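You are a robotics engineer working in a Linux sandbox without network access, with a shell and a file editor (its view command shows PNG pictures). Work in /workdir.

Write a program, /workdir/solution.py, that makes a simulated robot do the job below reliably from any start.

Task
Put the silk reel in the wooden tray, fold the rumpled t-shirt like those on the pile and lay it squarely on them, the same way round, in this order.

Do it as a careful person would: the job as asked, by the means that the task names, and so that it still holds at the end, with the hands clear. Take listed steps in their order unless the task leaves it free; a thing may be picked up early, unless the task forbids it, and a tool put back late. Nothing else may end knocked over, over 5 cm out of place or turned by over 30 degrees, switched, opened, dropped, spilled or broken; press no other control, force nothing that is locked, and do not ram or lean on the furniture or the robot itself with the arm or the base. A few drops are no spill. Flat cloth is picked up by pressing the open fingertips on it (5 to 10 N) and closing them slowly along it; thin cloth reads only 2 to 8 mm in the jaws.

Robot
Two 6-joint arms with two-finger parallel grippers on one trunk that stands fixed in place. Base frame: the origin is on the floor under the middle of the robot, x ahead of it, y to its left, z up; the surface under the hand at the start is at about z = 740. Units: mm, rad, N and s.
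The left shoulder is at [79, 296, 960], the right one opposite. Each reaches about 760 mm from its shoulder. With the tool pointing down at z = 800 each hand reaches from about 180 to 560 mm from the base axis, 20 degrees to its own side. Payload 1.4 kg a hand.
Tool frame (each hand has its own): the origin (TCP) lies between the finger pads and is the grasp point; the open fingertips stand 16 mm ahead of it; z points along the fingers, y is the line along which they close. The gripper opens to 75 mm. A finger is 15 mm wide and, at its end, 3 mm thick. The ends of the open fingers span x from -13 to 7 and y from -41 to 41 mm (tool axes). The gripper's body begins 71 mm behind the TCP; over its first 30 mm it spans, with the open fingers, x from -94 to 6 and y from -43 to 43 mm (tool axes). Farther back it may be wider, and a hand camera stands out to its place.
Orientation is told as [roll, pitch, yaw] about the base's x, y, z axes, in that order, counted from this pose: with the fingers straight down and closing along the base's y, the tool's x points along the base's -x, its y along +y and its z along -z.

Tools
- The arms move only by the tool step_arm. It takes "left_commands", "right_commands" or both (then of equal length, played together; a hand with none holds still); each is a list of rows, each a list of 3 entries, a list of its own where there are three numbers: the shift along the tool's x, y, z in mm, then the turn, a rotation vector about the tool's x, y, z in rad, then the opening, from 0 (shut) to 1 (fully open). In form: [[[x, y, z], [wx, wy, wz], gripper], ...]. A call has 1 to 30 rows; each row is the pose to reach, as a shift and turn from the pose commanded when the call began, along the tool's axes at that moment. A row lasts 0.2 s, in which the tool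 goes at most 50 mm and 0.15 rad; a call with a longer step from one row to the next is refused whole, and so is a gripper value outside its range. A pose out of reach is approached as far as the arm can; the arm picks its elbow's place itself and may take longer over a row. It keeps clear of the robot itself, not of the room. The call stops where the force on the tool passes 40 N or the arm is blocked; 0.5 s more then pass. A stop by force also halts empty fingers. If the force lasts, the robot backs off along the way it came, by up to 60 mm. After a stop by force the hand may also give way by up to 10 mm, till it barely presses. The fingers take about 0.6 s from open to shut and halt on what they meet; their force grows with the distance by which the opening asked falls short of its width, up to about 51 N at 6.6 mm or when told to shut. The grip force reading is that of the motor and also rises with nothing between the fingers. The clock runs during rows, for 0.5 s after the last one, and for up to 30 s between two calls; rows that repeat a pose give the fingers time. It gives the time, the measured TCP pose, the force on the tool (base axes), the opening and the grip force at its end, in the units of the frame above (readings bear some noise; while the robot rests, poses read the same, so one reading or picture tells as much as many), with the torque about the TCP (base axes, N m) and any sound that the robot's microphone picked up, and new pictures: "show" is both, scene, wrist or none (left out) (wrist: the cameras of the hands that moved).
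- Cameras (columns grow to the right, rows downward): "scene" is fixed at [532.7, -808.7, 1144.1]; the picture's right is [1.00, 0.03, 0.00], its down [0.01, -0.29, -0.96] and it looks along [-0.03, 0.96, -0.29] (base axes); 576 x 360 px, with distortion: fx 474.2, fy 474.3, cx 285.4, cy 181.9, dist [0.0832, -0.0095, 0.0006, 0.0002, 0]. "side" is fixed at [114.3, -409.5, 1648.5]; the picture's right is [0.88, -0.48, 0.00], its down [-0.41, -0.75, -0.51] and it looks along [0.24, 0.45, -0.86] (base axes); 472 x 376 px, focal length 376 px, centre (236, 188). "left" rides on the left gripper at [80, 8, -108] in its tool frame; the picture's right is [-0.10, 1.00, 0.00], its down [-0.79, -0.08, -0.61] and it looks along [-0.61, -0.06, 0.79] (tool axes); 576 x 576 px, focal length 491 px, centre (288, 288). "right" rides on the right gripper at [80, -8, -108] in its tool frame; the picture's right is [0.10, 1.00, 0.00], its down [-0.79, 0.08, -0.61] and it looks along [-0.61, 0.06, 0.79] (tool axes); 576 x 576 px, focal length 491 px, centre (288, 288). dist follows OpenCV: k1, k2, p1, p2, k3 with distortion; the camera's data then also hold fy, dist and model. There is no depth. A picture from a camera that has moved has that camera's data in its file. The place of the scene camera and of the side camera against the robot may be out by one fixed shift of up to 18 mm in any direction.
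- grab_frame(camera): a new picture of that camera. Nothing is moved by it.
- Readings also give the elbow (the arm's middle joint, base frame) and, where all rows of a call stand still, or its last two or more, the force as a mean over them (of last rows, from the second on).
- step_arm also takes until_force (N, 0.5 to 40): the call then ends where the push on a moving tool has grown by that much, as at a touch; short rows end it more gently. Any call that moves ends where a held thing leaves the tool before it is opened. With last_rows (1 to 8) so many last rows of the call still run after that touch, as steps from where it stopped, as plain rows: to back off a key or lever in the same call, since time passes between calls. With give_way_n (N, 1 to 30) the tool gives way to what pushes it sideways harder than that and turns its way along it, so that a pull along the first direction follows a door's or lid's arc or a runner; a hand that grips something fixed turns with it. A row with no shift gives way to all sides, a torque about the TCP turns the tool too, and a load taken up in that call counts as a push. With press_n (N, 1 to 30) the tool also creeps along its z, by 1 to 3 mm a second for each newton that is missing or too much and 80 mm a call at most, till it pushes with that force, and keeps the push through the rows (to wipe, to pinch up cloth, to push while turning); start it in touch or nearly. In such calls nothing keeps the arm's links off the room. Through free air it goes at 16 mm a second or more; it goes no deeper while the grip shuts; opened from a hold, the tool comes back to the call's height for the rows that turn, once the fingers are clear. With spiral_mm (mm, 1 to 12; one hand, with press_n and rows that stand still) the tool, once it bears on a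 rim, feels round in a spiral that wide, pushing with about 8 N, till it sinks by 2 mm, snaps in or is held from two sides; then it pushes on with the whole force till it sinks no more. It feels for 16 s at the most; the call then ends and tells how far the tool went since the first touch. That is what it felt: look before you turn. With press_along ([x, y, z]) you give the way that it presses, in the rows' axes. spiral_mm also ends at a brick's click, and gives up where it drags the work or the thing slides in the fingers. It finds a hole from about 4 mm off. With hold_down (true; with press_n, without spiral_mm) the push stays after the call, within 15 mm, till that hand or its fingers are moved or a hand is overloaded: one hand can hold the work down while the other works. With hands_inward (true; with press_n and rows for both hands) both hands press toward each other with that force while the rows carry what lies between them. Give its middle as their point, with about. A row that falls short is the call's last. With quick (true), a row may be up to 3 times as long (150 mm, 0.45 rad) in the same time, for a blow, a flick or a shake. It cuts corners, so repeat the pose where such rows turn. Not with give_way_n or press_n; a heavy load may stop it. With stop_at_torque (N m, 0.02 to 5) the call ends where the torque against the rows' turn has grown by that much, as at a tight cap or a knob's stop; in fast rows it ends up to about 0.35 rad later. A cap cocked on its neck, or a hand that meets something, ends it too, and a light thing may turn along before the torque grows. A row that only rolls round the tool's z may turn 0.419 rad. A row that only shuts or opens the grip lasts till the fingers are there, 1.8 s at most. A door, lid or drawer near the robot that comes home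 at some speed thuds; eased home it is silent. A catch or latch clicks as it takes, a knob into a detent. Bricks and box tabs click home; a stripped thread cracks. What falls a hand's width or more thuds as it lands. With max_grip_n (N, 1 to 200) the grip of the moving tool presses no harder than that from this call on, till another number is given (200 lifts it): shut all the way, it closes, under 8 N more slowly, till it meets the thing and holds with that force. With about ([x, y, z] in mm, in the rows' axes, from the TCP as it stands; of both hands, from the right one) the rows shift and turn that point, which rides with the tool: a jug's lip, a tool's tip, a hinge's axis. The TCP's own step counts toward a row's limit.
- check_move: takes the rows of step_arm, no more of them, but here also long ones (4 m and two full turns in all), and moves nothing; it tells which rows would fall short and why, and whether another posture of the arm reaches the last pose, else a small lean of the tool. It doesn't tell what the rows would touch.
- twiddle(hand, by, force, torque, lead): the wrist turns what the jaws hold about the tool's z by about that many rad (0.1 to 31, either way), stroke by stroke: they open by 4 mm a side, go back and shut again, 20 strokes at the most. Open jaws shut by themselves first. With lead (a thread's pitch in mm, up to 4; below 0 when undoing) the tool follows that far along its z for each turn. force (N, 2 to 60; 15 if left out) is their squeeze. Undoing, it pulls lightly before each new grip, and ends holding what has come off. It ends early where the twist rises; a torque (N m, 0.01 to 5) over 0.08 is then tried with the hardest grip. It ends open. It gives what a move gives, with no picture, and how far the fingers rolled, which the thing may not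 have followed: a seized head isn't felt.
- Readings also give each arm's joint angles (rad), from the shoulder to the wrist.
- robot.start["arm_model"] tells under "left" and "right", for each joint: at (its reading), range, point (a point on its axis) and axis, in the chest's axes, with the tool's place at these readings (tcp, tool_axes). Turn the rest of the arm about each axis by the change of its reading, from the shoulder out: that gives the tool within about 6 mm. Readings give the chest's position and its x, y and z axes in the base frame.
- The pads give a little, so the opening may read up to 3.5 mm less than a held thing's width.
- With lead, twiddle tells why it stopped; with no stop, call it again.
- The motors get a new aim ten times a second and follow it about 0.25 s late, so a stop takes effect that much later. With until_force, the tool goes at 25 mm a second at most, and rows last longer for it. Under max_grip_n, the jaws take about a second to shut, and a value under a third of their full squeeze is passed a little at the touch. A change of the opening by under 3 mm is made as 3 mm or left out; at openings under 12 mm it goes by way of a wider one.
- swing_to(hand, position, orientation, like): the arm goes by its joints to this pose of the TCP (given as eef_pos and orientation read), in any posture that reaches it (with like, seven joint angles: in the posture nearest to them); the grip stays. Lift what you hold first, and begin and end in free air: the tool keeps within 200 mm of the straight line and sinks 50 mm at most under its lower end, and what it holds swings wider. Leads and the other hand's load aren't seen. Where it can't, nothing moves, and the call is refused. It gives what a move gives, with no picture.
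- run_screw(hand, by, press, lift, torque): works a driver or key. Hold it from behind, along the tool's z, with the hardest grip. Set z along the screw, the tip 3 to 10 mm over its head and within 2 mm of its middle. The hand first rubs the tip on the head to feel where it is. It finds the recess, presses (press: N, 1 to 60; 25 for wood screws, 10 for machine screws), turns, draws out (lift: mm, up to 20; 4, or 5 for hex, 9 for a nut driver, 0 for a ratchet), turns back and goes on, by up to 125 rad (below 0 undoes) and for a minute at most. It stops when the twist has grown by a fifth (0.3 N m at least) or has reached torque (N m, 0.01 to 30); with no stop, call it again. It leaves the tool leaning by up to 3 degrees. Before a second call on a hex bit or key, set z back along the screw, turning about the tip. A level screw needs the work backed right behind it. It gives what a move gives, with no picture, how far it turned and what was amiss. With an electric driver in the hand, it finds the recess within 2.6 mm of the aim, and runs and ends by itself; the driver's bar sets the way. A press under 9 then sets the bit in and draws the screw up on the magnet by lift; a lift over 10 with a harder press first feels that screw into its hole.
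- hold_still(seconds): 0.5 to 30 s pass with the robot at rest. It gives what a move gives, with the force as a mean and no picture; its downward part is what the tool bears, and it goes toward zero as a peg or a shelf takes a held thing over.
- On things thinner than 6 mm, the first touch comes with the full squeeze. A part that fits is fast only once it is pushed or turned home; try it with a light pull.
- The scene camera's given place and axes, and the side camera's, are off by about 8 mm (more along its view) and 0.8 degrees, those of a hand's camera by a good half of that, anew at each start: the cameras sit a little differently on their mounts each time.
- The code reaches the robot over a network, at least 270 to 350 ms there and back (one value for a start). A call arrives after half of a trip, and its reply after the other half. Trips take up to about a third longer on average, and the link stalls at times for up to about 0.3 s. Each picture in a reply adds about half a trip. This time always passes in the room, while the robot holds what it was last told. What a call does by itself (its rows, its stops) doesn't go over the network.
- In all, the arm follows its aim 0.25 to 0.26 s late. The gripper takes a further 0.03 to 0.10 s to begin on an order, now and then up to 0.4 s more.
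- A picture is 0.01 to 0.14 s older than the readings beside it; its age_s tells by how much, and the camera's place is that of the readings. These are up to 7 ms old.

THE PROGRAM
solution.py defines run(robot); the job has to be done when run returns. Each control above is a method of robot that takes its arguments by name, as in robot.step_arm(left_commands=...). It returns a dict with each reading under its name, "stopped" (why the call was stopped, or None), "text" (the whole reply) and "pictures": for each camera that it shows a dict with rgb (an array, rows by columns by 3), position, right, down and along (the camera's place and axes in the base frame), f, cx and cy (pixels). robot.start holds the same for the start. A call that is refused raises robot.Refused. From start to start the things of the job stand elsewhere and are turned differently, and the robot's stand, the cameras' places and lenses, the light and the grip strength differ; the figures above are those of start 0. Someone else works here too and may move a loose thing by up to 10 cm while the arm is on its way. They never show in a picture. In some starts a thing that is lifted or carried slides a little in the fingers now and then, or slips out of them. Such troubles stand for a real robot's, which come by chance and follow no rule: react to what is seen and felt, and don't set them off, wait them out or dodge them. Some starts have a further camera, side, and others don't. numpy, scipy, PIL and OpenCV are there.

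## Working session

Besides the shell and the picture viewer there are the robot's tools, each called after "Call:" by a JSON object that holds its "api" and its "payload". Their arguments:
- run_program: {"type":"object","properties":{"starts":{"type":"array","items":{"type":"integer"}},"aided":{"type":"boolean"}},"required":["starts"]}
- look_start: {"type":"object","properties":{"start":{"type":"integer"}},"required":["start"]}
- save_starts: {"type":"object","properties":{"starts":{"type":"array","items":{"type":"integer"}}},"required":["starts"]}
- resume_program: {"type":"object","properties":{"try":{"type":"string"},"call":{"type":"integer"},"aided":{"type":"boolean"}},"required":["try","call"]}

Start 0 reads:
t: 0.0
left_eef_pos: [319.5, 229.7, 1025.5]
left_orientation: [-0.009, -0.002, -0.002]
left_force: [0.1, -0.5, -0.5]
left_moment: [0.0, -0.03, 0.03]
left_gripper_width: 75.0
left_gripper_force: 0.1
left_joint angles: [0.223, 0.162, 0.0, 1.468, 1.508, 1.564, 0.222]
left_elbow: [120.9, 285.9, 1220.9]
right_eef_pos: [299.3, -395.9, 954.4]
right_orientation: [-0.009, 0.012, -0.004]
right_force: [0.3, -0.4, 0.0]
right_moment: [0.03, -0.01, 0.03]
right_gripper_width: 75.0
right_gripper_force: 0.1
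right_joint angles: [-0.319, 0.117, 0.0, 1.806, 1.227, 1.583, -0.316]
right_elbow: [108.0, -316.0, 1222.0]
chest position: [0.1, 0.1, 960.0]
chest axes: [[1.0, 0.0, 0.0], [0.0, 1.0, 0.0], [0.0, 0.0, 1.0]]
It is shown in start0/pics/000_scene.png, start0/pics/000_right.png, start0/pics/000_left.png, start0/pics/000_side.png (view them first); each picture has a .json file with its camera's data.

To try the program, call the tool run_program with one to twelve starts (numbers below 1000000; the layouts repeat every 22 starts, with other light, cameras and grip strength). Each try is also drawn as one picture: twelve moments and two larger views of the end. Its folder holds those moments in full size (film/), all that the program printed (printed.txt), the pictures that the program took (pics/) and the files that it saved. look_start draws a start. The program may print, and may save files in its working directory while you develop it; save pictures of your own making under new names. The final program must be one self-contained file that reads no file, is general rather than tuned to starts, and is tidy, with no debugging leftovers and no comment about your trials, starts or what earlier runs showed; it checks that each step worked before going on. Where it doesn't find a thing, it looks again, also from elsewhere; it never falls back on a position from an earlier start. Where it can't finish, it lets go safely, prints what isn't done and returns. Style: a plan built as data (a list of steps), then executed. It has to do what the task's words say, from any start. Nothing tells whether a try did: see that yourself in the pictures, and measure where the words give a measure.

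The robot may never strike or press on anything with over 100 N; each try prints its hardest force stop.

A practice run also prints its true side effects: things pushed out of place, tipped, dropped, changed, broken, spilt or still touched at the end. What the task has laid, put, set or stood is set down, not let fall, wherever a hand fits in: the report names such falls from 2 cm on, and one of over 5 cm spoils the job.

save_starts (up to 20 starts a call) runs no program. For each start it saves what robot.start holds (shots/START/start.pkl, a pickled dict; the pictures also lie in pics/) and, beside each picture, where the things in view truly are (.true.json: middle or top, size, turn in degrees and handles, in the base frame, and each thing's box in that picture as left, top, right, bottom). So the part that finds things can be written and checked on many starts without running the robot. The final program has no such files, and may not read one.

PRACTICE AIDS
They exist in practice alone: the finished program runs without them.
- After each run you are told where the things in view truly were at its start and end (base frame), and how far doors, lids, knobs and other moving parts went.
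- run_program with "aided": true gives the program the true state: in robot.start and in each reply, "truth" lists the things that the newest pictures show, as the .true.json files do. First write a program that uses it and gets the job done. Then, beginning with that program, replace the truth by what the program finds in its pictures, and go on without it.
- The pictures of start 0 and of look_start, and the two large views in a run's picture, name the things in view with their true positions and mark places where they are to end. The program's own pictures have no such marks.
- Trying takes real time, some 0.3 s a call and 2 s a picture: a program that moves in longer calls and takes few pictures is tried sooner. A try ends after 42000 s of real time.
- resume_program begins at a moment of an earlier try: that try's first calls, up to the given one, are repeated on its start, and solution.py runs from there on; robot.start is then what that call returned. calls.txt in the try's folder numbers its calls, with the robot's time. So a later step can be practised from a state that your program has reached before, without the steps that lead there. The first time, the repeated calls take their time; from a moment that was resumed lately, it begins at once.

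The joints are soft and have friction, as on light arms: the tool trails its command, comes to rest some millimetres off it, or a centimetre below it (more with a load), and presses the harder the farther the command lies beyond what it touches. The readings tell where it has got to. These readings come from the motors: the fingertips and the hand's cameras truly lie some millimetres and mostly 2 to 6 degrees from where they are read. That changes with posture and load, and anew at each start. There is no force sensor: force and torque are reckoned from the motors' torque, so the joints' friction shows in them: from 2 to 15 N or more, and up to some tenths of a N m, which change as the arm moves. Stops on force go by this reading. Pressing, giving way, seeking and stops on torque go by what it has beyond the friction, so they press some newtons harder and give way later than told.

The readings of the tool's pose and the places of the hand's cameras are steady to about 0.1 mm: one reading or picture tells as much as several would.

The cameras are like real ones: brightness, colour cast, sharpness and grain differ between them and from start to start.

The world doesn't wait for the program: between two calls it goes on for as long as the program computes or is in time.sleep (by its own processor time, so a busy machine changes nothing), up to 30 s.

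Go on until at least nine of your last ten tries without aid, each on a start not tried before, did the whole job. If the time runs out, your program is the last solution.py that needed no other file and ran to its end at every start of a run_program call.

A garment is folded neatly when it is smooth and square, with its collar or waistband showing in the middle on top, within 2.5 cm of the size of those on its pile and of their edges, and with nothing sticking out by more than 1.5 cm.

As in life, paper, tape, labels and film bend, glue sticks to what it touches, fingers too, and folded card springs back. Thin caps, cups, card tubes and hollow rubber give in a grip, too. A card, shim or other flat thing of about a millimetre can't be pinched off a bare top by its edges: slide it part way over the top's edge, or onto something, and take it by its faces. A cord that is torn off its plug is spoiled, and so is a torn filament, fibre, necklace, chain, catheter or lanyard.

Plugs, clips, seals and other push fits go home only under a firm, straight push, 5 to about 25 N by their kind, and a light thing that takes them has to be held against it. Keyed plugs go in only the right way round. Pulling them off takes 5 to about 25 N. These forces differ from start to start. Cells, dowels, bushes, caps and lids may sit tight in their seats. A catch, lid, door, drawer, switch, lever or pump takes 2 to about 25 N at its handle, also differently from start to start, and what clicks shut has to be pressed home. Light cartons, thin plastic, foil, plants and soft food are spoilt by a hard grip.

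```bash
cd /workdir; ls -laR . | head -50; cat start0/pics/*.json; nproc; free -g; python3 -c "import sys; print(sys.version)"; pip list 2>/dev/null
```

```text
.:
total 16
drwxr-xr-x  4 agent agent 4096 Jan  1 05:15 .
drwxr-xr-x 22 root  root  4096 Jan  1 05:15 ..
drwxr-xr-x  2 agent agent 4096 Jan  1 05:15 pics
drwxr-xr-x  3 agent agent 4096 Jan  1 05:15 start0

./pics:
total 8
drwxr-xr-x 2 agent agent 4096 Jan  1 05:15 .
drwxr-xr-x 4 agent agent 4096 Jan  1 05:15 ..

./start0:
total 12
drwxr-xr-x 3 agent agent 4096 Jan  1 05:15 .
drwxr-xr-x 4 agent agent 4096 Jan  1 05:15 ..
drwxr-xr-x 2 agent agent 4096 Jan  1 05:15 pics

./start0/pics:
total 1404
drwxr-xr-x 2 agent agent   4096 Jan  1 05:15 .
drwxr-xr-x 3 agent agent   4096 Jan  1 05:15 ..
-rw-r--r-- 1 agent agent    194 Jan  1  1970 000_left.json
-rw-r--r-- 1 agent agent 438841 Jan  1  1970 000_left.png
-rw-r--r-- 1 agent agent    197 Jan  1  1970 000_right.json
-rw-r--r-- 1 agent agent 437259 Jan  1  1970 000_right.png
-rw-r--r-- 1 agent agent    274 Jan  1  1970 000_scene.json
-rw-r--r-- 1 agent agent 256685 Jan  1  1970 000_scene.png
-rw-r--r-- 1 agent agent    196 Jan  1  1970 000_side.json
-rw-r--r-- 1 agent agent 274283 Jan  1  1970 000_side.png
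{"position": [239.2, 239.7, 1133.9], "right": [0.099, 0.995, -0.0076], "down": [0.787, -0.0737, 0.6125], "along": [0.609, -0.0667, -0.7904], "f": 491.1, "cx": 288.0, "cy": 288.0, "age_s": 0.023}{"position": [221.0, -403.1, 1063.1], "right": [-0.0936, 0.9956, -0.0069], "down": [0.7954, 0.079, 0.6009], "along": [0.5988, 0.0507, -0.7993], "f": 491.1, "cx": 288.0, "cy": 288.0, "age_s": 0.041}{"position": [532.7, -808.7, 1144.1], "right": [0.9994, 0.0343, 0.0], "down": [0.0098, -0.2851, -0.9584], "along": [-0.0329, 0.9579, -0.2853], "f": 474.2, "cx": 285.4, "cy": 181.9, "fy": 474.3, "dist": [0.0832, -0.0095, 0.0006, 0.0002, 0], "model": "radial", "age_s": 0.046}{"position": [114.3, -409.5, 1648.5], "right": [0.879, -0.4768, 0.0], "down": [-0.4092, -0.7544, -0.5134], "along": [0.2448, 0.4513, -0.8582], "f": 375.5, "cx": 236.0, "cy": 188.0, "age_s": 0.027}2
               total        used        free      shared  buff/cache   available
Mem:               3           0           3           0           0           3
Swap:              0           0           0
3.13.15 (main, Aug  5 2026, 12:25:43) [GCC 15.3.0]
```

View /workdir/start0/pics/000_scene.png

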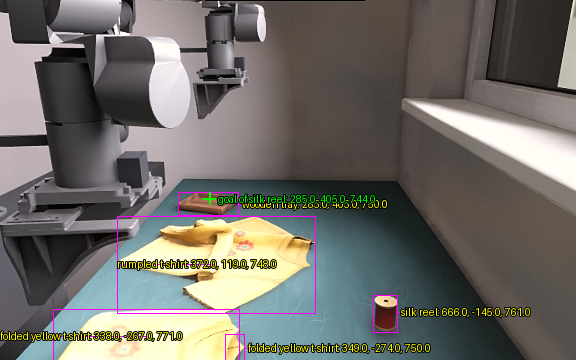

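View /workdir/start0/pics/000_side.png

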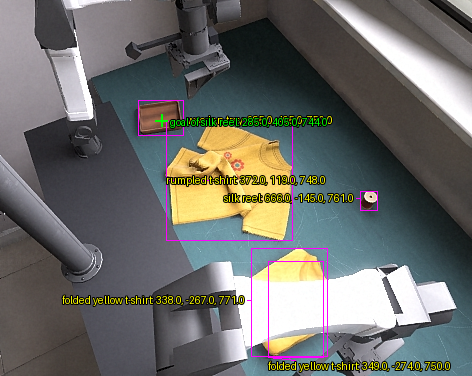

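View /workdir/start0/pics/000_left.png

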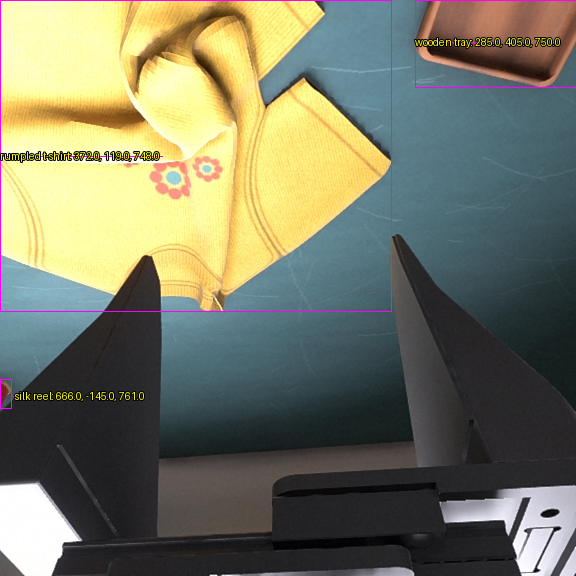

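View /workdir/start0/pics/000_right.png

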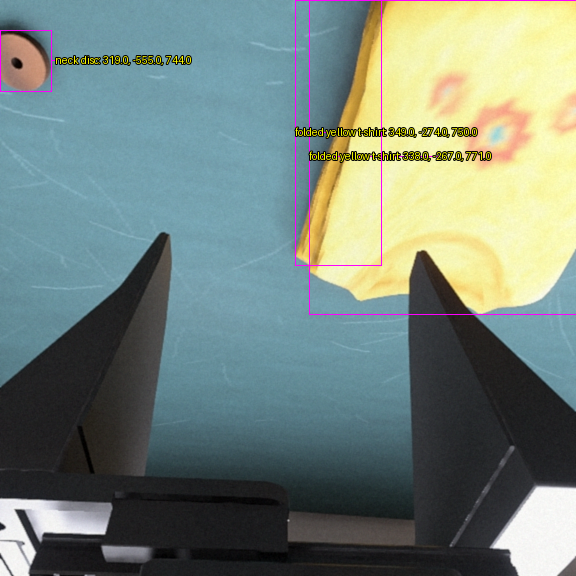

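Call:
{"api": "save_starts", "payload": {"starts": [0,1,2,3,4,5,6,7,8,9,10,11,12,13,14,15,16,17,18,19]}}

```text
shots/0: start.pkl, pics/000_scene.true.json, pics/000_right.true.json, pics/000_left.true.json, pics/000_side.true.json
shots/1: start.pkl, pics/000_scene.true.json, pics/000_right.true.json, pics/000_left.true.json, pics/000_side.true.json
shots/2: start.pkl, pics/000_scene.true.json, pics/000_right.true.json, pics/000_left.true.json, pics/000_side.true.json
shots/3: start.pkl, pics/000_scene.true.json, pics/000_right.true.json, pics/000_left.true.json, pics/000_side.true.json
shots/4: start.pkl, pics/000_scene.true.json, pics/000_right.true.json, pics/000_left.true.json, pics/000_side.true.json
shots/5: start.pkl, pics/000_scene.true.json, pics/000_right.true.json, pics/000_left.true.json, pics/000_side.true.json
shots/6: start.pkl, pics/000_scene.true.json, pics/000_right.true.json, pics/000_left.true.json, pics/000_side.true.json
shots/7: start.pkl, pics/000_scene.true.json, pics/000_right.true.json, pics/000_left.true.json, pics/000_side.true.json
shots/8: start.pkl, pics/000_scene.true.json, pics/000_right.true.json, pics/000_left.true.json, pics/000_side.true.json
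shots/9: start.pkl, pics/000_scene.true.json, pics/000_right.true.json, pics/000_left.true.json, pics/000_side.true.json
shots/10: start.pkl, pics/000_scene.true.json, pics/000_right.true.json, pics/000_left.true.json, pics/000_side.true.json
shots/11: start.pkl, pics/000_scene.true.json, pics/000_right.true.json, pics/000_left.true.json, pics/000_side.true.json
shots/12: start.pkl, pics/000_scene.true.json, pics/000_right.true.json, pics/000_left.true.json, pics/000_side.true.json
shots/13: start.pkl, pics/000_scene.true.json, pics/000_right.true.json, pics/000_left.true.json, pics/000_side.true.json
shots/14: start.pkl, pics/000_scene.true.json, pics/000_right.true.json, pics/000_left.true.json, pics/000_side.true.json
shots/15: start.pkl, pics/000_scene.true.json, pics/000_right.true.json, pics/000_left.true.json, pics/000_side.true.json
shots/16: start.pkl, pics/000_scene.true.json, pics/000_right.true.json, pics/000_left.true.json, pics/000_side.true.json
shots/17: start.pkl, pics/000_scene.true.json, pics/000_right.true.json, pics/000_left.true.json, pics/000_side.true.json
shots/18: start.pkl, pics/000_scene.true.json, pics/000_right.true.json, pics/000_left.true.json, pics/000_side.true.json
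shots/19: start.pkl, pics/000_scene.true.json, pics/000_right.true.json, pics/000_left.true.json, pics/000_side.true.json
```

Call:
{"api": "save_starts", "payload": {"starts": [20,21,22,23,24,25,26,27,28,29,30,31,32,33,34,35,36,37,38,39]}}

```text
shots/20: start.pkl, pics/000_scene.true.json, pics/000_right.true.json, pics/000_left.true.json, pics/000_side.true.json
shots/21: start.pkl, pics/000_scene.true.json, pics/000_right.true.json, pics/000_left.true.json, pics/000_side.true.json
shots/22: start.pkl, pics/000_scene.true.json, pics/000_right.true.json, pics/000_left.true.json, pics/000_side.true.json
shots/23: start.pkl, pics/000_scene.true.json, pics/000_right.true.json, pics/000_left.true.json, pics/000_side.true.json
shots/24: start.pkl, pics/000_scene.true.json, pics/000_right.true.json, pics/000_left.true.json, pics/000_side.true.json
shots/25: start.pkl, pics/000_scene.true.json, pics/000_right.true.json, pics/000_left.true.json, pics/000_side.true.json
shots/26: start.pkl, pics/000_scene.true.json, pics/000_right.true.json, pics/000_left.true.json, pics/000_side.true.json
shots/27: start.pkl, pics/000_scene.true.json, pics/000_right.true.json, pics/000_left.true.json, pics/000_side.true.json
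shots/28: start.pkl, pics/000_scene.true.json, pics/000_right.true.json, pics/000_left.true.json, pics/000_side.true.json
shots/29: start.pkl, pics/000_scene.true.json, pics/000_right.true.json, pics/000_left.true.json, pics/000_side.true.json
shots/30: start.pkl, pics/000_scene.true.json, pics/000_right.true.json, pics/000_left.true.json, pics/000_side.true.json
shots/31: start.pkl, pics/000_scene.true.json, pics/000_right.true.json, pics/000_left.true.json, pics/000_side.true.json
shots/32: start.pkl, pics/000_scene.true.json, pics/000_right.true.json, pics/000_left.true.json, pics/000_side.true.json
shots/33: start.pkl, pics/000_scene.true.json, pics/000_right.true.json, pics/000_left.true.json, pics/000_side.true.json
shots/34: start.pkl, pics/000_scene.true.json, pics/000_right.true.json, pics/000_left.true.json, pics/000_side.true.json
shots/35: start.pkl, pics/000_scene.true.json, pics/000_right.true.json, pics/000_left.true.json, pics/000_side.true.json
shots/36: start.pkl, pics/000_scene.true.json, pics/000_right.true.json, pics/000_left.true.json, pics/000_side.true.json
shots/37: start.pkl, pics/000_scene.true.json, pics/000_right.true.json, pics/000_left.true.json, pics/000_side.true.json
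shots/38: start.pkl, pics/000_scene.true.json, pics/000_right.true.json, pics/000_left.true.json, pics/000_side.true.json
shots/39: start.pkl, pics/000_scene.true.json, pics/000_right.true.json, pics/000_left.true.json, pics/000_side.true.json
```

```bash
cd /workdir; ls shots/0 shots/0/pics; cat shots/0/pics/*.true.json; python3 -c "
import pickle, numpy as np
s=pickle.load(open('shots/0/start.pkl','rb'))
for k,v in s.items():
    if k=='pictures':
        for c,p in v.items(): print(c,{a:(b if a!='rgb' else b.shape) for a,b in p.items()})
    else: print(k,':',v)
"; python3 -c "
import numpy, scipy, cv2, PIL
print(numpy.__version__, scipy.__version__, cv2.__version__, PIL.__version__)
for m in ['matplotlib','sklearn','skimage','torch','numba','mujoco']:
    try:
        __import__(m); print(m,'yes')
    except Exception as e: print(m,'no')
"; which gcc g++ cc
```

```text
shots/0:
pics
start.pkl

shots/0/pics:
000_left.json
000_left.png
000_left.true.json
000_right.json
000_right.png
000_right.true.json
000_scene.json
000_scene.png
000_scene.true.json
000_side.json
000_side.png
000_side.true.json
{"time_s": 0.0, "things": [{"name": "silk reel", "centre": [666.0, -145.0, 761.0], "size": [33.0, 32.0, 42.0], "yaw": -50.0, "tilt": 0, "foot_top_z": [740.0, 782.0], "box": [0, 379, 11, 408]}, {"name": "wooden tray", "top": [285.0, 405.0, 744.0], "size": [100.0, 120.0], "yaw": -107.0}, {"name": "rumpled t-shirt", "centre": [372.0, 119.0, 748.0], "corners": [[418.0, 322.0, 742.0], [173.0, 49.0, 742.0], [404.0, -126.0, 743.0], [565.0, 151.0, 749.0]], "top_z": 794.0, "own_corners": [[300.0, 270.0, 742.0], [173.0, 49.0, 742.0], [415.0, -121.0, 743.0], [429.0, 317.0, 741.0]], "lies_open": 0.67, "neck": [547.0, 110.0, 742.0], "box": [0, 0, 391, 311]}, {"name": "folded yellow t-shirt",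 "centre": [338.0, -267.0, 771.0], "size": [189.0, 229.0, 21.0], "yaw": -89.0, "tilt": 0, "foot_top_z": [761.0, 782.0]}, {"name": "folded yellow t-shirt", "centre": [349.0, -274.0, 750.0], "size": [189.0, 229.0, 21.0], "yaw": -91.0, "tilt": 0, "foot_top_z": [738.0, 762.0]}, {"name": "neck disc", "centre": [319.0, -555.0, 744.0], "size": [32.0, 32.0, 9.0], "yaw": -90.0, "tilt": 0, "foot_top_z": [740.0, 749.0]}, {"name": "wooden tray", "centre": [285.0, 405.0, 750.0], "size": [110.0, 130.0, 20.0], "yaw": -107.0, "tilt": 0, "foot_top_z": [740.0, 760.0], "box": [415, 0, 576, 87]}]}{"time_s": 0.0, "things": [{"name": "silk reel", "centre": [666.0, -145.0, 761.0], "size": [33.0, 32.0, 42.0], "yaw": -50.0, "tilt": 0, "foot_top_z": [740.0, 782.0]}, {"name": "wooden tray", "top": [285.0, 405.0, 744.0], "size": [100.0, 120.0], "yaw": -107.0}, {"name": "rumpled t-shirt", "centre": [372.0, 119.0, 748.0], "corners": [[418.0, 322.0, 742.0], [173.0, 49.0, 742.0], [404.0, -126.0, 743.0], [565.0, 151.0, 749.0]], "top_z": 794.0, "own_corners": [[300.0, 270.0, 742.0], [173.0, 49.0, 742.0], [415.0, -121.0, 743.0], [429.0, 317.0, 741.0]], "lies_open": 0.67, "neck": [547.0, 110.0, 742.0]}, {"name": "folded yellow t-shirt", "centre": [338.0, -267.0, 771.0], "size": [189.0, 229.0, 21.0], "yaw": -89.0, "tilt": 0, "foot_top_z": [761.0, 782.0], "box": [309, 0, 576, 314]}, {"name": "folded yellow t-shirt", "centre": [349.0, -274.0, 750.0], "size": [189.0, 229.0, 21.0], "yaw": -91.0, "tilt": 0, "foot_top_z": [738.0, 762.0], "box": [295, 0, 381, 265]}, {"name": "neck disc", "centre": [319.0, -555.0, 744.0], "size": [32.0, 32.0, 9.0], "yaw": -90.0, "tilt": 0, "foot_top_z": [740.0, 749.0], "box": [0, 30, 51, 91]}, {"name": "wooden tray", "centre": [285.0, 405.0, 750.0], "size": [110.0, 130.0, 20.0], "yaw":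 -107.0, "tilt": 0, "foot_top_z": [740.0, 760.0]}]}{"time_s": 0.0, "things": [{"name": "silk reel", "centre": [666.0, -145.0, 761.0], "size": [33.0, 32.0, 42.0], "yaw": -50.0, "tilt": 0, "foot_top_z": [740.0, 782.0], "box": [373, 295, 397, 332]}, {"name": "wooden tray", "top": [285.0, 405.0, 744.0], "size": [100.0, 120.0], "yaw": -107.0}, {"name": "rumpled t-shirt", "centre": [372.0, 119.0, 748.0], "corners": [[418.0, 322.0, 742.0], [173.0, 49.0, 742.0], [404.0, -126.0, 743.0], [565.0, 151.0, 749.0]], "top_z": 794.0, "own_corners": [[300.0, 270.0, 742.0], [173.0, 49.0, 742.0], [415.0, -121.0, 743.0], [429.0, 317.0, 741.0]], "lies_open": 0.67, "neck": [547.0, 110.0, 742.0], "box": [117, 216, 315, 313]}, {"name": "folded yellow t-shirt", "centre": [338.0, -267.0, 771.0], "size": [189.0, 229.0, 21.0], "yaw": -89.0, "tilt": 0, "foot_top_z": [761.0, 782.0], "box": [53, 309, 239, 367]}, {"name": "folded yellow t-shirt", "centre": [349.0, -274.0, 750.0], "size": [189.0, 229.0, 21.0], "yaw": -91.0, "tilt": 0, "foot_top_z": [738.0, 762.0], "box": [225, 334, 244, 364]}, {"name": "neck disc", "centre": [319.0, -555.0, 744.0], "size": [32.0, 32.0, 9.0], "yaw": -90.0, "tilt": 0, "foot_top_z": [740.0, 749.0]}, {"name": "wooden tray", "centre": [285.0, 405.0, 750.0], "size": [110.0, 130.0, 20.0], "yaw": -107.0, "tilt": 0, "foot_top_z": [740.0, 760.0], "box": [178, 192, 238, 215]}]}{"time_s": 0.0, "things": [{"name": "silk reel", "centre": [666.0, -145.0, 761.0], "size": [33.0, 32.0, 42.0], "yaw": -50.0, "tilt": 0, "foot_top_z": [740.0, 782.0], "box": [360, 191, 377, 210]}, {"name": "wooden tray", "top": [285.0, 405.0, 744.0], "size": [100.0, 120.0], "yaw": -107.0}, {"name": "rumpled t-shirt", "centre": [372.0, 119.0, 748.0], "corners": [[418.0, 322.0, 742.0], [173.0, 49.0, 742.0], [404.0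, -126.0, 743.0], [565.0, 151.0, 749.0]], "top_z": 794.0, "own_corners": [[300.0, 270.0, 742.0], [173.0, 49.0, 742.0], [415.0, -121.0, 743.0], [429.0, 317.0, 741.0]], "lies_open": 0.67, "neck": [547.0, 110.0, 742.0], "box": [166, 121, 292, 240]}, {"name": "folded yellow t-shirt", "centre": [338.0, -267.0, 771.0], "size": [189.0, 229.0, 21.0], "yaw": -89.0, "tilt": 0, "foot_top_z": [761.0, 782.0], "box": [251, 248, 327, 356]}, {"name": "folded yellow t-shirt", "centre": [349.0, -274.0, 750.0], "size": [189.0, 229.0, 21.0], "yaw": -91.0, "tilt": 0, "foot_top_z": [738.0, 762.0], "box": [268, 261, 323, 357]}, {"name": "neck disc", "centre": [319.0, -555.0, 744.0], "size": [32.0, 32.0, 9.0], "yaw": -90.0, "tilt": 0, "foot_top_z": [740.0, 749.0]}, {"name": "wooden tray", "centre": [285.0, 405.0, 750.0], "size": [110.0, 130.0, 20.0], "yaw": -107.0, "tilt": 0, "foot_top_z": [740.0, 760.0], "box": [138, 100, 183, 135]}]}stopped : None
text : t: 0.0
left_eef_pos: [319.5, 229.7, 1025.5]
left_orientation: [-0.009, -0.002, -0.002]
left_force: [0.1, -0.5, -0.5]
left_moment: [0.0, -0.03, 0.03]
left_gripper_width: 75.0
left_gripper_force: 0.1
left_joint angles: [0.223, 0.162, 0.0, 1.468, 1.508, 1.564, 0.222]
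left_elbow: [120.9, 285.9, 1220.9]
right_eef_pos: [299.3, -395.9, 954.4]
right_orientation: [-0.009, 0.012, -0.004]
right_force: [0.3, -0.4, 0.0]
right_moment: [0.03, -0.01, 0.03]
right_gripper_width: 75.0
right_gripper_force: 0.1
right_joint angles: [-0.319, 0.117, 0.0, 1.806, 1.227, 1.583, -0.316]
right_elbow: [108.0, -316.0, 1222.0]
chest position: [0.1, 0.1, 960.0]
chest axes: [[1.0, 0.0, 0.0], [0.0, 1.0, 0.0], [0.0, 0.0, 1.0]]
t : 0.0
left_eef_pos : [319.5, 229.7, 1025.5]
left_orientation : [-0.009, -0.002, -0.002]
left_force : [0.1, -0.5, -0.5]
left_moment : [0.0, -0.03, 0.03]
left_gripper_width : 75.0
left_gripper_force : 0.1
left_joint angles : [0.223, 0.162, 0.0, 1.468, 1.508, 1.564, 0.222]
left_elbow : [120.9, 285.9, 1220.9]
right_eef_pos : [299.3, -395.9, 954.4]
right_orientation : [-0.009, 0.012, -0.004]
right_force : [0.3, -0.4, 0.0]
right_moment : [0.03, -0.01, 0.03]
right_gripper_width : 75.0
right_gripper_force : 0.1
right_joint angles : [-0.319, 0.117, 0.0, 1.806, 1.227, 1.583, -0.316]
right_elbow : [108.0, -316.0, 1222.0]
chest position : [0.1, 0.1, 960.0]
chest axes : [[1.0, 0.0, 0.0], [0.0, 1.0, 0.0], [0.0, 0.0, 1.0]]
scene {'position': array([ 532.7, -808.7, 1144.1]), 'right': array([0.9994, 0.0343, 0.    ]), 'down': array([ 0.0098, -0.2851, -0.9584]), 'along': array([-0.0329,  0.9579, -0.2853]), 'f': 474.2, 'cx': 285.4, 'cy': 181.9, 'fy': 474.3, 'dist': array([ 0.0832, -0.0095,  0.0006,  0.0002,  0.    ]), 'model': 'radial', 'age_s': 0.046, 'rgb': (360, 576, 3)}
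right {'position': array([ 221. , -403.1, 1063.1]), 'right': array([-0.0936,  0.9956, -0.0069]), 'down': array([0.7954, 0.079 , 0.6009]), 'along': array([ 0.5988,  0.0507, -0.7993]), 'f': 491.1, 'cx': 288.0, 'cy': 288.0, 'age_s': 0.041, 'rgb': (576, 576, 3)}
left {'position': array([ 239.2,  239.7, 1133.9]), 'right': array([ 0.099 ,  0.995 , -0.0076]), 'down': array([ 0.787 , -0.0737,  0.6125]), 'along': array([ 0.609 , -0.0667, -0.7904]), 'f': 491.1, 'cx': 288.0, 'cy': 288.0, 'age_s': 0.023, 'rgb': (576, 576, 3)}
side {'position': array([ 114.3, -409.5, 1648.5]), 'right': array([ 0.879 , -0.4768,  0.    ]), 'down': array([-0.4092, -0.7544, -0.5134]), 'along': array([ 0.2448,  0.4513, -0.8582]), 'f': 375.5, 'cx': 236.0, 'cy': 188.0, 'age_s': 0.027, 'rgb': (376, 472, 3)}
arm_model : {'left': {'at': [0.22323, 0.16284, 0.0, 1.46747, 1.50831, 1.56312, 0.22148], 'range': [[-2.58309, 3.01942], [-1.53589, 2.05949], [0.0, 0.0], [0.03491, 3.05433], [-1.53589, 1.53589], [0.03491, 3.10669], [-2.05949, 2.05949]], 'point': [[60.0, 300.0, -40.9], [79.5, 295.5, 0.0], [79.5, 295.5, 0.0], [121.2, 286.1, 260.5], [363.2, 231.1, 305.8], [401.9, 222.4, 231.9], [363.5, 230.8, 196.5]], 'axis': [[0.0, 0.0, -1.0], [0.2214, 0.9752, 0.0], [0.0, 0.0, 0.0], [0.2214, 0.9752, 0.0], [0.2214, 0.9752, 0.0], [0.9752, -0.2214, 0.0029], [-0.0011, 0.0082, 1.0]], 'slides': [False, False, False, False, False, False, False], 'tcp': [319.6, 229.8, 65.5], 'tool_axes': [[-1.0, 0.0017, -0.0011], [0.0017, 1.0, -0.0082], [0.0011, -0.0082, -1.0]]}, 'right': {'at': [-0.31992, 0.11606, 0.0, 1.80676, 1.22766, 1.58336, -0.31556], 'range': [[-2.58309, 3.01942], [-1.53589, 2.05949], [0.0, 0.0], [0.03491, 3.05433], [-1.53589, 1.53589], [0.03491, 3.10669], [-2.05949, 2.05949]], 'point': [[60.0, -300.0, -40.9], [79.0, -306.3,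 0.0], [79.0, -306.3, 0.0], [108.0, -315.9, 262.2], [346.0, -394.7, 234.1], [382.8, -406.9, 159.7], [344.9, -394.8, 124.8]], 'axis': [[0.0, 0.0, 1.0], [0.3144, 0.9493, 0.0], [0.0, 0.0, 0.0], [0.3144, 0.9493, 0.0], [0.3144, 0.9493, 0.0], [-0.9493, 0.3144, 0.0088], [-0.0123, -0.0092, -0.9999]], 'slides': [False, False, False, False, False, False, False], 'tcp': [299.3, -395.9, -5.7], 'tool_axes': [[-0.9999, 0.0042, 0.0122], [0.0041, 1.0, -0.0092], [-0.0123, -0.0092, -0.9999]]}}
2.3.5 1.16.1 4.12.0 12.3.0
matplotlib no
sklearn no
skimage no
torch no
numba no
mujoco yeswhich: no gcc in (/usr/local/sbin:/usr/local/bin:/usr/sbin:/usr/bin:/sbin:/bin)
which: no g++ in (/usr/local/sbin:/usr/local/bin:/usr/sbin:/usr/bin:/sbin:/bin)
which: no cc in (/usr/local/sbin:/usr/local/bin:/usr/sbin:/usr/bin:/sbin:/bin)
```

```bash
cd /workdir; mkdir -p dev; cat > dev/summ.py <<'E'
import json,glob,pickle,numpy as np
for s in range(40):
    th={}
    for f in sorted(glob.glob(f'shots/{s}/pics/*.true.json')):
        for i,t in enumerate(json.load(open(f))['things']):
            key=(t['name'],str(t.get('centre',t.get('top'))))
            th[key]=t
    st=pickle.load(open(f'shots/{s}/start.pkl','rb'))
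    print('==',s,list(st['pictures']),st['left_eef_pos'],st['right_eef_pos'],st['chest position'],st['pictures']['scene']['position'], st['pictures']['side']['position'] if 'side' in st['pictures'] else None)
    if s<23:
      for k,t in th.items():
        t={a:b for a,b in t.items() if a not in('box','tilt','corners')}
        print('   ',' '.join(str(v).replace('.0','') for v in t.values()))
E
python3 dev/summ.py
```

```text
== 0 ['scene', 'right', 'left', 'side'] [319.5, 229.7, 1025.5] [299.3, -395.9, 954.4] [0.1, 0.1, 960.0] [ 532.7 -808.7 1144.1] [ 114.3 -409.5 1648.5]
    silk reel [666, -145, 761] [33, 32, 42] -50 [740, 782]
    wooden tray [285, 405, 744] [100, 120] -107
    rumpled t-shirt [372, 119, 748] 794 [[300, 270, 742], [173, 49, 742], [415, -121, 743], [429, 317, 741]] 0.67 [547, 110, 742]
    folded yellow t-shirt [338, -267, 771] [189, 229, 21] -89 [761, 782]
    folded yellow t-shirt [349, -274, 750] [189, 229, 21] -91 [738, 762]
    neck disc [319, -555, 744] [32, 32, 9] -90 [740, 749]
    wooden tray [285, 405, 750] [110, 130, 20] -107 [740, 760]
== 1 ['scene', 'right', 'left', 'side'] [298.3, 257.2, 1001.3] [310.0, -370.7, 955.0] [-0.1, -0.1, 960.1] [ 676.5 -731.3 1142.4] [ 580.1 -806.5 1783.1]
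    silk reel [574, -149, 761] [33, 32, 42] 67 [740, 782]
    wooden tray [288, 479, 744] [100, 120] -112
    rumpled t-shirt [382, 200, 748] 794 [[281, 334, 742], [202, 91, 742], [473, -26, 743], [398, 406, 741]] 0.67 [555, 227, 742]
    folded yellow t-shirt [338, -217, 771] [189, 229, 21] -89 [761, 782]
    neck disc [319, -505, 744] [32, 32, 9] -90 [740, 749]
    folded yellow t-shirt [349, -224, 750] [189, 229, 21] -91 [738, 762]
    wooden tray [288, 479, 750] [110, 130, 20] -112 [740, 760]
== 2 ['scene', 'right', 'left', 'side'] [296.4, 257.8, 1015.6] [299.4, -397.4, 982.9] [0.1, -0.1, 960.1] [  86.8 -776.3 1225.8] [ 652.5 -852.5 1760.6]
    silk reel [514, -280, 761] [33, 32, 42] -87 [740, 782]
    wooden tray [375, 512, 744] [100, 120] -126
    rumpled t-shirt [383, 158, 748] 794 [[304, 306, 742], [188, 79, 742], [438, -79, 743], [431, 359, 741]] 0.67 [559, 158, 742]
    folded yellow t-shirt [338, -267, 771] [189, 229, 21] -89 [761, 782]
    folded yellow t-shirt [349, -274, 750] [189, 229, 21] -91 [738, 762]
    neck disc [319, -555, 744] [32, 32, 9] -90 [740, 749]
    wooden tray [375, 512, 750] [110, 130, 20] -126 [740, 760]
== 3 ['scene', 'right', 'left', 'side'] [319.3, 229.1, 957.6] [283.9, -431.4, 957.2] [-0.1, 0.1, 960.1] [ 749.3 -749.8 1088.7] [  455.  -1009.3  1632.9]
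    silk reel [546, -187, 761] [33, 32, 42] -90 [740, 782]
    wooden tray [260, 352, 744] [100, 120] -127
    rumpled t-shirt [408, 34, 748] 794 [[295, 159, 742], [238, -90, 742], [519, -182, 743], [405, 241, 741]] 0.67 [578, 77, 742]
    folded yellow t-shirt [338, -367, 771] [189, 229, 21] -89 [761, 782]
    folded yellow t-shirt [349, -374, 750] [189, 229, 21] -91 [738, 762]
    wooden tray [260, 352, 750] [110, 130, 20] -127 [740, 760]
== 4 ['scene', 'right', 'left', 'side'] [363.0, 298.6, 959.1] [303.1, -393.4, 957.9] [0.2, -0.1, 960.1] [  701.  -1065.2  1385.9] [ 779.6 -470.4 1546.8]
    silk reel [546, -260, 761] [33, 32, 42] -134 [740, 782]
    wooden tray [341, 524, 744] [100, 120] -113
    rumpled t-shirt [418, 123, 748] 794 [[343, 274, 742], [220, 50, 742], [465, -115, 743], [471, 323, 741]] 0.67 [593, 118, 742]
    folded yellow t-shirt [338, -267, 771] [189, 229, 21] -89 [761, 782]
    folded yellow t-shirt [349, -274, 750] [189, 229, 21] -91 [738, 762]
    neck disc [319, -555, 744] [32, 32, 9] -90 [740, 749]
    shoulder piece [222, -555, 753] [87, 40, 27] -77 [740, 767]
    wooden tray [341, 524, 750] [110, 130, 20] -113 [740, 760]
== 5 ['scene', 'right', 'left', 'side'] [349.6, 236.1, 957.6] [300.2, -400.9, 955.1] [0.0, -0.0, 959.8] [ 667.4 -786.7 1119.1] [ -216.7 -1211.1  1833.8]
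    silk reel [602, -231, 761] [33, 32, 42] 72 [740, 782]
    rumpled t-shirt [392, 162, 748] 794 [[314, 311, 742], [197, 83, 742], [446, -75, 743], [441, 363, 741]] 0.67 [568, 161, 742]
    folded yellow t-shirt [338, -267, 771] [189, 229, 21] -89 [761, 782]
    folded yellow t-shirt [349, -274, 750] [189, 229, 21] -91 [738, 762]
    neck disc [319, -555, 744] [32, 32, 9] -90 [740, 749]
    wooden tray [353, 463, 750] [110, 130, 20] -72 [740, 760]
== 6 ['scene', 'right', 'left', 'side'] [310.3, 247.4, 958.7] [304.1, -385.6, 956.2] [0.0, 0.2, 960.0] [ 556.4 -755.3 1265.6] [ 693.6  505.4 1637.2]
    silk reel [617, -86, 761] [33, 32, 42] 133 [740, 782]
    wooden tray [370, 437, 744] [100, 120] -100
    rumpled t-shirt [404, 159, 748] 794 [[305, 295, 742], [220, 55, 742], [489, -69, 743], [424, 364, 741]] 0.67 [577, 181, 742]
    folded yellow t-shirt [338, -267, 771] [189, 229, 21] -89 [761, 782]
    folded yellow t-shirt [349, -274, 750] [189, 229, 21] -91 [738, 762]
    neck disc [319, -555, 744] [32, 32, 9] -90 [740, 749]
    shoulder piece [222, -555, 753] [87, 40, 27] -77 [740, 767]
    wooden tray [370, 437, 750] [110, 130, 20] -100 [740, 760]
    form slice [318, -672, 753] [70, 45, 27] -95 [740, 767]
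    form slice [418, -672, 753] [81, 54, 27] -97 [740, 767]
== 7 ['scene', 'right', 'left', 'side'] [318.1, 229.0, 957.7] [297.6, -405.7, 956.7] [-0.1, 0.2, 959.9] [ 745.5 -690.2 1198.3] [ 796.5  353.7 1591. ]
    silk reel [533, -244, 761] [33, 32, 42] 41 [740, 782]
    wooden tray [265, 396, 744] [100, 120] -50
    rumpled t-shirt [421, 152, 748] 794 [[351, 304, 742], [222, 84, 742], [462, -89, 743], [480, 349, 741]] 0.67 [596, 141, 742]
    folded yellow t-shirt [338, -267, 771] [189, 229, 21] -89 [761, 782]
    folded yellow t-shirt [349, -274, 750] [189, 229, 21] -91 [738, 762]
    neck disc [319, -555, 744] [32, 32, 9] -90 [740, 749]
    shoulder piece [222, -555, 753] [87, 40, 27] -77 [740, 767]
    wooden tray [265, 396, 750] [110, 130, 20] -50 [740, 760]
    form slice [318, -672, 753] [70, 45, 27] -95 [740, 767]
    bun foot [221, -672, 754] [54, 54, 29] -78 [740, 769]
    form slice [418, -672, 753] [81, 54, 27] -97 [740, 767]
    form slice [315, -794, 753] [79, 55, 27] -100 [740, 767]
    form slice [223, -795, 753] [87, 57, 27] -81 [740, 767]
== 8 ['scene', 'right', 'left', 'side'] [308.5, 243.9, 995.4] [300.4, -394.6, 955.7] [0.0, 0.0, 960.1] [ 697.3 -773.1 1096.1] [  691.2 -1023.4  2150.5]
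    silk reel [541, -316, 761] [33, 32, 42] -96 [740, 782]
    wooden tray [375, 476, 744] [100, 120] -111
    rumpled t-shirt [399, 170, 748] 794 [[303, 308, 742], [214, 69, 742], [479, -59, 742], [424, 375, 741]] 0.67 [573, 189, 742]
    neck disc [319, -505, 744] [32, 32, 9] -90 [740, 749]
    shoulder piece [222, -505, 753] [87, 40, 27] -77 [740, 767]
    folded yellow t-shirt [338, -217, 771] [189, 229, 21] -89 [761, 782]
    folded yellow t-shirt [349, -224, 750] [189, 229, 21] -91 [738, 762]
    form slice [418, -622, 753] [81, 54, 27] -97 [740, 767]
    wooden tray [375, 476, 750] [110, 130, 20] -111 [740, 760]
== 9 ['scene', 'right', 'left', 'side'] [319.2, 94.3, 960.0] [244.8, -484.7, 991.1] [0.1, 0.1, 960.0] [ 612.1 -893.7 1086.7] [ 757.1 -372.1 1632.9]
    silk reel [542, -431, 761] [33, 32, 42] -139 [740, 782]
    wooden tray [340, 280, 744] [100, 120] -100
    rumpled t-shirt [365, -30, 748] 794 [[290, 121, 742], [167, -103, 742], [412, -268, 743], [418, 170, 741]] 0.67 [540, -35, 742]
    folded yellow t-shirt [338, -417, 771] [189, 229, 21] -89 [761, 782]
    folded yellow t-shirt [349, -424, 750] [189, 229, 21] -91 [738, 762]
    wooden tray [340, 280, 750] [110, 130, 20] -100 [740, 760]
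    shoulder piece [222, -705, 753] [87, 40, 27] -77 [740, 767]
    neck disc [319, -705, 744] [32, 32, 9] -90 [740, 749]
== 10 ['scene', 'right', 'left', 'side'] [328.5, 276.9, 958.6] [306.6, -375.2, 956.1] [-0.0, -0.1, 960.0] [ 702.1 -748.3 1070.6] [ 126.6 -467.1 1623.9]
    silk reel [544, -71, 761] [33, 32, 42] 5 [740, 782]
    wooden tray [352, 465, 744] [100, 120] -67
    rumpled t-shirt [404, 144, 748] 794 [[305, 280, 742], [221, 39, 742], [490, -84, 743], [423, 349, 741]] 0.67 [577, 167, 742]
    folded yellow t-shirt [338, -267, 771] [189, 229, 21] -89 [761, 782]
    folded yellow t-shirt [349, -274, 750] [189, 229, 21] -91 [738, 762]
    neck disc [319, -555, 744] [32, 32, 9] -90 [740, 749]
    wooden tray [352, 465, 750] [110, 130, 20] -67 [740, 760]
== 11 ['scene', 'right', 'left', 'side'] [327.7, 357.0, 958.8] [313.3, -358.6, 956.0] [0.1, 0.0, 960.0] [ 668.9 -756.1 1109.3] [ 238.4 -846.2 1742.8]
    silk reel [650, 27, 761] [33, 32, 42] -135 [740, 782]
    wooden tray [365, 481, 744] [100, 120] -117
    rumpled t-shirt [396, 198, 748] 794 [[297, 333, 742], [215, 91, 742], [484, -29, 743], [415, 403, 742]] 0.67 [570, 223, 742]
    folded yellow t-shirt [338, -217, 771] [189, 229, 21] -89 [761, 782]
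    folded yellow t-shirt [349, -224, 750] [189, 229, 21] -91 [738, 762]
    wooden tray [365, 481, 750] [110, 130, 20] -117 [740, 760]
    neck disc [319, -505, 744] [32, 32, 9] -90 [740, 749]
== 12 ['scene', 'right', 'left', 'side'] [358.8, 246.7, 957.8] [298.2, -405.0, 956.0] [0.0, 0.1, 960.1] [ 744.  -729.6 1210.8] [-137.3  347.9 1646.5]
    silk reel [583, -178, 761] [33, 32, 42] -170 [740, 782]
    wooden tray [360, 470, 744] [100, 120] -98
    rumpled t-shirt [407, 83, 748] 794 [[301, 213, 742], [230, -32, 742], [505, -140, 743], [416, 289, 741]] 0.67 [579, 115, 742]
    folded yellow t-shirt [338, -317, 771] [189, 229, 21] -89 [761, 782]
    folded yellow t-shirt [349, -324, 750] [189, 229, 21] -91 [738, 762]
    neck disc [319, -605, 744] [32, 32, 9] -90 [740, 749]
    wooden tray [360, 470, 750] [110, 130, 20] -98 [740, 760]
    form slice [318, -722, 753] [70, 45, 27] -95 [740, 767]
    form slice [418, -722, 753] [81, 54, 27] -97 [740, 767]
== 13 ['scene', 'right', 'left', 'side'] [322.4, 84.5, 960.2] [240.3, -488.5, 1016.6] [0.1, 0.1, 960.0] [ 526.7 -886.1 1205.9] [ 781.7 -365.3 1614.8]
    silk reel [580, -335, 761] [33, 32, 42] -115 [740, 782]
    wooden tray [361, 220, 744] [100, 120] -62
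    rumpled t-shirt [443, -45, 748] 794 [[372, 107, 742], [244, -115, 742], [485, -285, 743], [501, 153, 741]] 0.68 [618, -55, 742]
    wooden tray [361, 220, 750] [110, 130, 20] -62 [740, 760]
    folded yellow t-shirt [388, -467, 771] [189, 229, 21] -89 [761, 782]
    folded yellow t-shirt [399, -474, 750] [189, 229, 21] -91 [738, 762]
== 14 ['scene', 'right', 'left', 'side'] [336.6, 210.9, 958.3] [293.4, -412.4, 956.5] [-0.0, -0.2, 960.1] [ 578.8 -832.1 1077.9] [  670.3 -1257.6  1918.2]
    silk reel [536, -225, 761] [33, 32, 42] 151 [740, 782]
    wooden tray [392, 457, 744] [100, 120] -97
    rumpled t-shirt [446, 66, 748] 794 [[367, 214, 742], [251, -13, 742], [501, -171, 743], [494, 267, 741]] 0.67 [622, 66, 742]
    folded yellow t-shirt [338, -317, 771] [189, 229, 21] -89 [761, 782]
    folded yellow t-shirt [349, -324, 750] [189, 229, 21] -91 [738, 762]
    neck disc [319, -605, 744] [32, 32, 9] -90 [740, 749]
    shoulder piece [222, -605, 753] [87, 40, 27] -77 [740, 767]
    wooden tray [392, 457, 750] [110, 130, 20] -97 [740, 760]
== 15 ['scene', 'right', 'left', 'side'] [311.0, 118.8, 996.8] [311.2, -116.8, 958.7] [0.0, -0.2, 960.2] [ 603.  -774.2 1046.9] [ -758.1 -1460.7  2009.1]
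    silk reel [532, -309, 761] [33, 32, 42] 12 [740, 782]
    wooden tray [266, 271, 744] [100, 120] -117
    rumpled t-shirt [411, 54, 748] 794 [[331, 202, 742], [216, -26, 742], [467, -183, 743], [458, 255, 741]] 0.67 [586, 55, 742]
    wooden tray [266, 271, 750] [110, 130, 20] -117 [740, 760]
    folded yellow t-shirt [338, -367, 771] [189, 229, 21] -89 [761, 782]
    folded yellow t-shirt [349, -374, 750] [189, 229, 21] -91 [738, 762]
== 16 ['scene', 'right', 'left', 'side'] [317.5, 102.5, 982.0] [259.0, -472.5, 958.1] [-0.1, 0.3, 959.9] [  58.5 -806.5 1256.5] [ 703.3 -475.  1603.3]
    silk reel [577, -325, 761] [33, 32, 42] -42 [740, 782]
    wooden tray [349, 303, 744] [100, 120] -107
    rumpled t-shirt [424, -47, 748] 794 [[344, 101, 742], [229, -127, 742], [480, -284, 743], [471, 154, 741]] 0.67 [599, -46, 742]
    folded yellow t-shirt [338, -417, 771] [189, 229, 21] -89 [761, 782]
    folded yellow t-shirt [349, -424, 750] [189, 229, 21] -91 [738, 762]
    wooden tray [349, 303, 750] [110, 130, 20] -107 [740, 760]
== 17 ['scene', 'right', 'left', 'side'] [360.3, 219.0, 959.0] [274.7, -445.4, 995.8] [-0.0, 0.2, 960.0] [ 597.5 -858.2 1067.8] [ 772.1 -521.  1525.6]
    silk reel [583, -304, 761] [33, 32, 42] -170 [740, 782]
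    wooden tray [341, 375, 744] [100, 120] -100
    rumpled t-shirt [459, 52, 748] 794 [[404, 210, 742], [254, 4, 742], [476, -191, 743], [538, 243, 741]] 0.67 [632, 24, 742]
    folded yellow t-shirt [388, -367, 771] [189, 229, 21] -89 [761, 782]
    wooden tray [341, 375, 750] [110, 130, 20] -100 [740, 760]
    folded yellow t-shirt [399, -374, 750] [189, 229, 21] -91 [738, 762]
    shoulder piece [272, -655, 753] [87, 40, 27] -77 [740, 767]
    neck disc [369, -655, 744] [32, 32, 9] -90 [740, 749]
== 18 ['scene', 'right', 'left', 'side'] [308.1, 126.4, 959.4] [257.1, -475.6, 957.6] [0.0, 0.0, 959.9] [ 605.5 -888.  1067.3] [ 827.5  236.6 1612.6]
    silk reel [581, -379, 761] [33, 32, 42] -113 [740, 782]
    wooden tray [355, 319, 744] [100, 120] -92
    rumpled t-shirt [453, -29, 748] 795 [[366, 115, 742], [262, -118, 742], [520, -263, 743], [490, 174, 741]] 0.67 [628, -20, 742]
    folded yellow t-shirt [388, -417, 771] [189, 229, 21] -89 [761, 782]
    folded yellow t-shirt [399, -424, 750] [189, 229, 21] -91 [738, 762]
    wooden tray [355, 319, 750] [110, 130, 20] -92 [740, 760]
    shoulder piece [272, -705, 753] [87, 40, 27] -77 [740, 767]
    neck disc [369, -705, 744] [32, 32, 9] -90 [740, 749]
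    bun foot [271, -822, 754] [54, 54, 29] -78 [740, 769]
    form slice [368, -822, 753] [70, 45, 27] -95 [740, 767]
== 19 ['scene', 'right', 'left', 'side'] [300.1, 302.8, 959.6] [305.1, -384.0, 977.5] [0.1, -0.0, 960.0] [ 695.7 -719.2 1274. ] [ 411.8 -662.7 1973.6]
    silk reel [572, -228, 761] [33, 32, 42] -115 [740, 782]
    wooden tray [401, 534, 744] [100, 120] -55
    rumpled t-shirt [431, 155, 748] 794 [[353, 304, 742], [236, 77, 742], [484, -82, 743], [480, 356, 741]] 0.67 [607, 154, 742]
    shoulder piece [272, -505, 753] [87, 40, 27] -77 [740, 767]
    neck disc [369, -505, 744] [32, 32, 9] -90 [740, 749]
    folded yellow t-shirt [388, -217, 771] [189, 229, 21] -89 [761, 782]
    folded yellow t-shirt [399, -224, 750] [189, 229, 21] -91 [738, 762]
    wooden tray [401, 534, 750] [110, 130, 20] -55 [740, 760]
    form slice [368, -622, 753] [70, 45, 27] -95 [740, 767]
    form slice [468, -622, 753] [81, 54, 27] -97 [740, 767]
== 20 ['scene', 'right', 'left', 'side'] [263.6, 65.3, 984.8] [253.0, -477.4, 957.3] [0.0, 0.0, 960.0] [ 713.9 -787.6 1253.3] [ 873.4 -220.3 1569.4]
    silk reel [573, -294, 761] [33, 32, 42] 109 [740, 782]
    wooden tray [333, 214, 744] [100, 120] -97
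    rumpled t-shirt [443, -1, 748] 794 [[357, 144, 742], [251, -89, 742], [508, -235, 743], [481, 202, 741]] 0.68 [618, 7, 742]
    folded yellow t-shirt [388, -417, 771] [189, 229, 21] -89 [761, 782]
    folded yellow t-shirt [399, -424, 750] [189, 229, 21] -91 [738, 762]
    wooden tray [333, 214, 750] [110, 130, 20] -97 [740, 760]
== 21 ['scene', 'right', 'left', 'side'] [262.7, 65.1, 1011.5] [250.1, -480.9, 994.6] [-0.1, -0.1, 960.1] [ 678.3 -827.2 1270. ] [  669.3 -1322.6  1932.7]
    silk reel [589, -356, 761] [33, 32, 42] 42 [740, 782]
    wooden tray [424, 320, 744] [100, 120] -117
    rumpled t-shirt [491, -80, 748] 794 [[390, 54, 742], [310, -188, 742], [581, -306, 743], [508, 126, 741]] 0.67 [665, -54, 742]
    folded yellow t-shirt [388, -467, 771] [189, 229, 21] -89 [761, 782]
    folded yellow t-shirt [399, -474, 750] [189, 229, 21] -91 [738, 762]
    wooden tray [424, 320, 750] [110, 130, 20] -117 [740, 760]
== 22 ['scene', 'right', 'left', 'side'] [293.1, 263.6, 958.7] [300.1, -396.3, 954.3] [0.2, -0.0, 960.0] [ 640.7 -770.8 1177.5] [ 255.9 -554.5 1577.5]
    silk reel [666, -145, 761] [33, 32, 42] -50 [740, 782]
    wooden tray [285, 405, 744] [100, 120] -107
    rumpled t-shirt [372, 119, 748] 794 [[300, 270, 742], [173, 49, 742], [415, -121, 743], [429, 317, 741]] 0.67 [547, 110, 742]
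    folded yellow t-shirt [338, -267, 771] [189, 229, 21] -89 [761, 782]
    folded yellow t-shirt [349, -274, 750] [189, 229, 21] -91 [738, 762]
    wooden tray [285, 405, 750] [110, 130, 20] -107 [740, 760]
    neck disc [319, -555, 744] [32, 32, 9] -90 [740, 749]
== 23 ['scene', 'right', 'left', 'side'] [281.6, 308.5, 957.7] [311.8, -371.3, 955.0] [0.1, -0.1, 959.9] [ 663.1 -743.4 1118.3] [ 540.1  610.7 1643.2]
== 24 ['scene', 'right', 'left', 'side'] [358.1, 304.9, 958.9] [298.8, -396.8, 956.2] [0.1, -0.1, 959.9] [ 725.2 -758.8 1089.8] [  128.2 -1144.7  2073.5]
== 25 ['scene', 'right', 'left', 'side'] [315.4, 239.3, 1021.5] [287.0, -434.1, 957.9] [0.0, -0.0, 960.0] [  52.2 -849.  1101.7] [ 766.1 -469.5 1516.9]
== 26 ['scene', 'right', 'left', 'side'] [344.5, 296.7, 957.9] [305.1, -393.1, 958.9] [0.1, -0.1, 960.0] [ 131.5 -803.  1161.4] [ 768.9 -561.7 1458. ]
== 27 ['scene', 'right', 'left', 'side'] [281.4, 277.7, 998.9] [298.5, -400.1, 955.2] [0.0, -0.0, 960.0] [ 684.5 -789.5 1069.8] [ 766.  -296.1 1671.2]
== 28 ['scene', 'right', 'left', 'side'] [308.4, 248.7, 958.9] [304.9, -387.4, 956.0] [-0.0, 0.2, 959.9] [  53.9 -767.5 1058.8] [ 633.  -557.8 1530.5]
== 29 ['scene', 'right', 'left', 'side'] [357.1, 330.9, 957.7] [297.5, -403.6, 957.4] [0.0, 0.1, 960.2] [ 630.4 -761.1 1161.2] [  715.8 -1281.   1817.8]
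== 30 ['scene', 'right', 'left', 'side'] [303.1, 248.1, 1020.8] [301.7, -395.5, 955.4] [0.0, 0.2, 959.9] [  13.6 -749.9 1209.5] [ 611.8 -496.7 1612. ]
== 31 ['scene', 'right', 'left', 'side'] [268.0, 62.7, 959.2] [244.5, -484.4, 985.8] [0.1, 0.1, 960.0] [ 735.4 -841.2 1077.5] [  670.3 -1010.6  1645.4]
== 32 ['scene', 'right', 'left', 'side'] [266.1, 294.0, 1028.5] [307.1, -375.2, 956.4] [-0.1, -0.3, 959.9] [ 638.2 -755.7 1150.1] [ 587.  -680.1 1903.5]
== 33 ['scene', 'right', 'left', 'side'] [314.1, 364.4, 957.6] [313.9, -359.5, 956.2] [-0.1, -0.0, 960.0] [ 739.  -725.6 1135.8] [ 252.8 -466.2 1623. ]
== 34 ['scene', 'right', 'left', 'side'] [311.4, 241.7, 985.6] [299.3, -405.5, 956.8] [-0.0, 0.0, 959.9] [ 601.9 -801.3 1155.1] [ 707.3 -815.8 1780.2]
== 35 ['scene', 'right', 'left', 'side'] [258.8, 85.6, 1007.5] [240.3, -488.6, 981.9] [0.1, -0.1, 959.9] [ 669.  -858.9 1155.6] [ 282.2 -647.3 1572.4]
== 36 ['scene', 'right', 'left', 'side'] [324.3, 225.3, 996.2] [291.8, -410.2, 987.2] [0.0, 0.0, 959.9] [ 655.9 -784.  1171.5] [ 774.  -789.2 1780.9]
== 37 ['scene', 'right', 'left', 'side'] [346.0, 192.6, 958.6] [314.4, -115.1, 958.6] [-0.1, 0.1, 960.0] [ 413.7 -827.8 1040.5] [ 679.6 -442.4 1529.5]
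== 38 ['scene', 'right', 'left', 'side'] [308.5, 126.7, 959.0] [257.3, -467.6, 1017.5] [0.0, 0.1, 960.0] [ 719.4 -795.  1189. ] [  536.2 -1294.6  1947.6]
== 39 ['scene', 'right', 'left', 'side'] [329.0, 213.5, 990.6] [276.2, -447.3, 956.6] [-0.1, -0.0, 960.0] [  21.2 -829.9 1091.3] [ 754.5 -569.6 1495.7]
```

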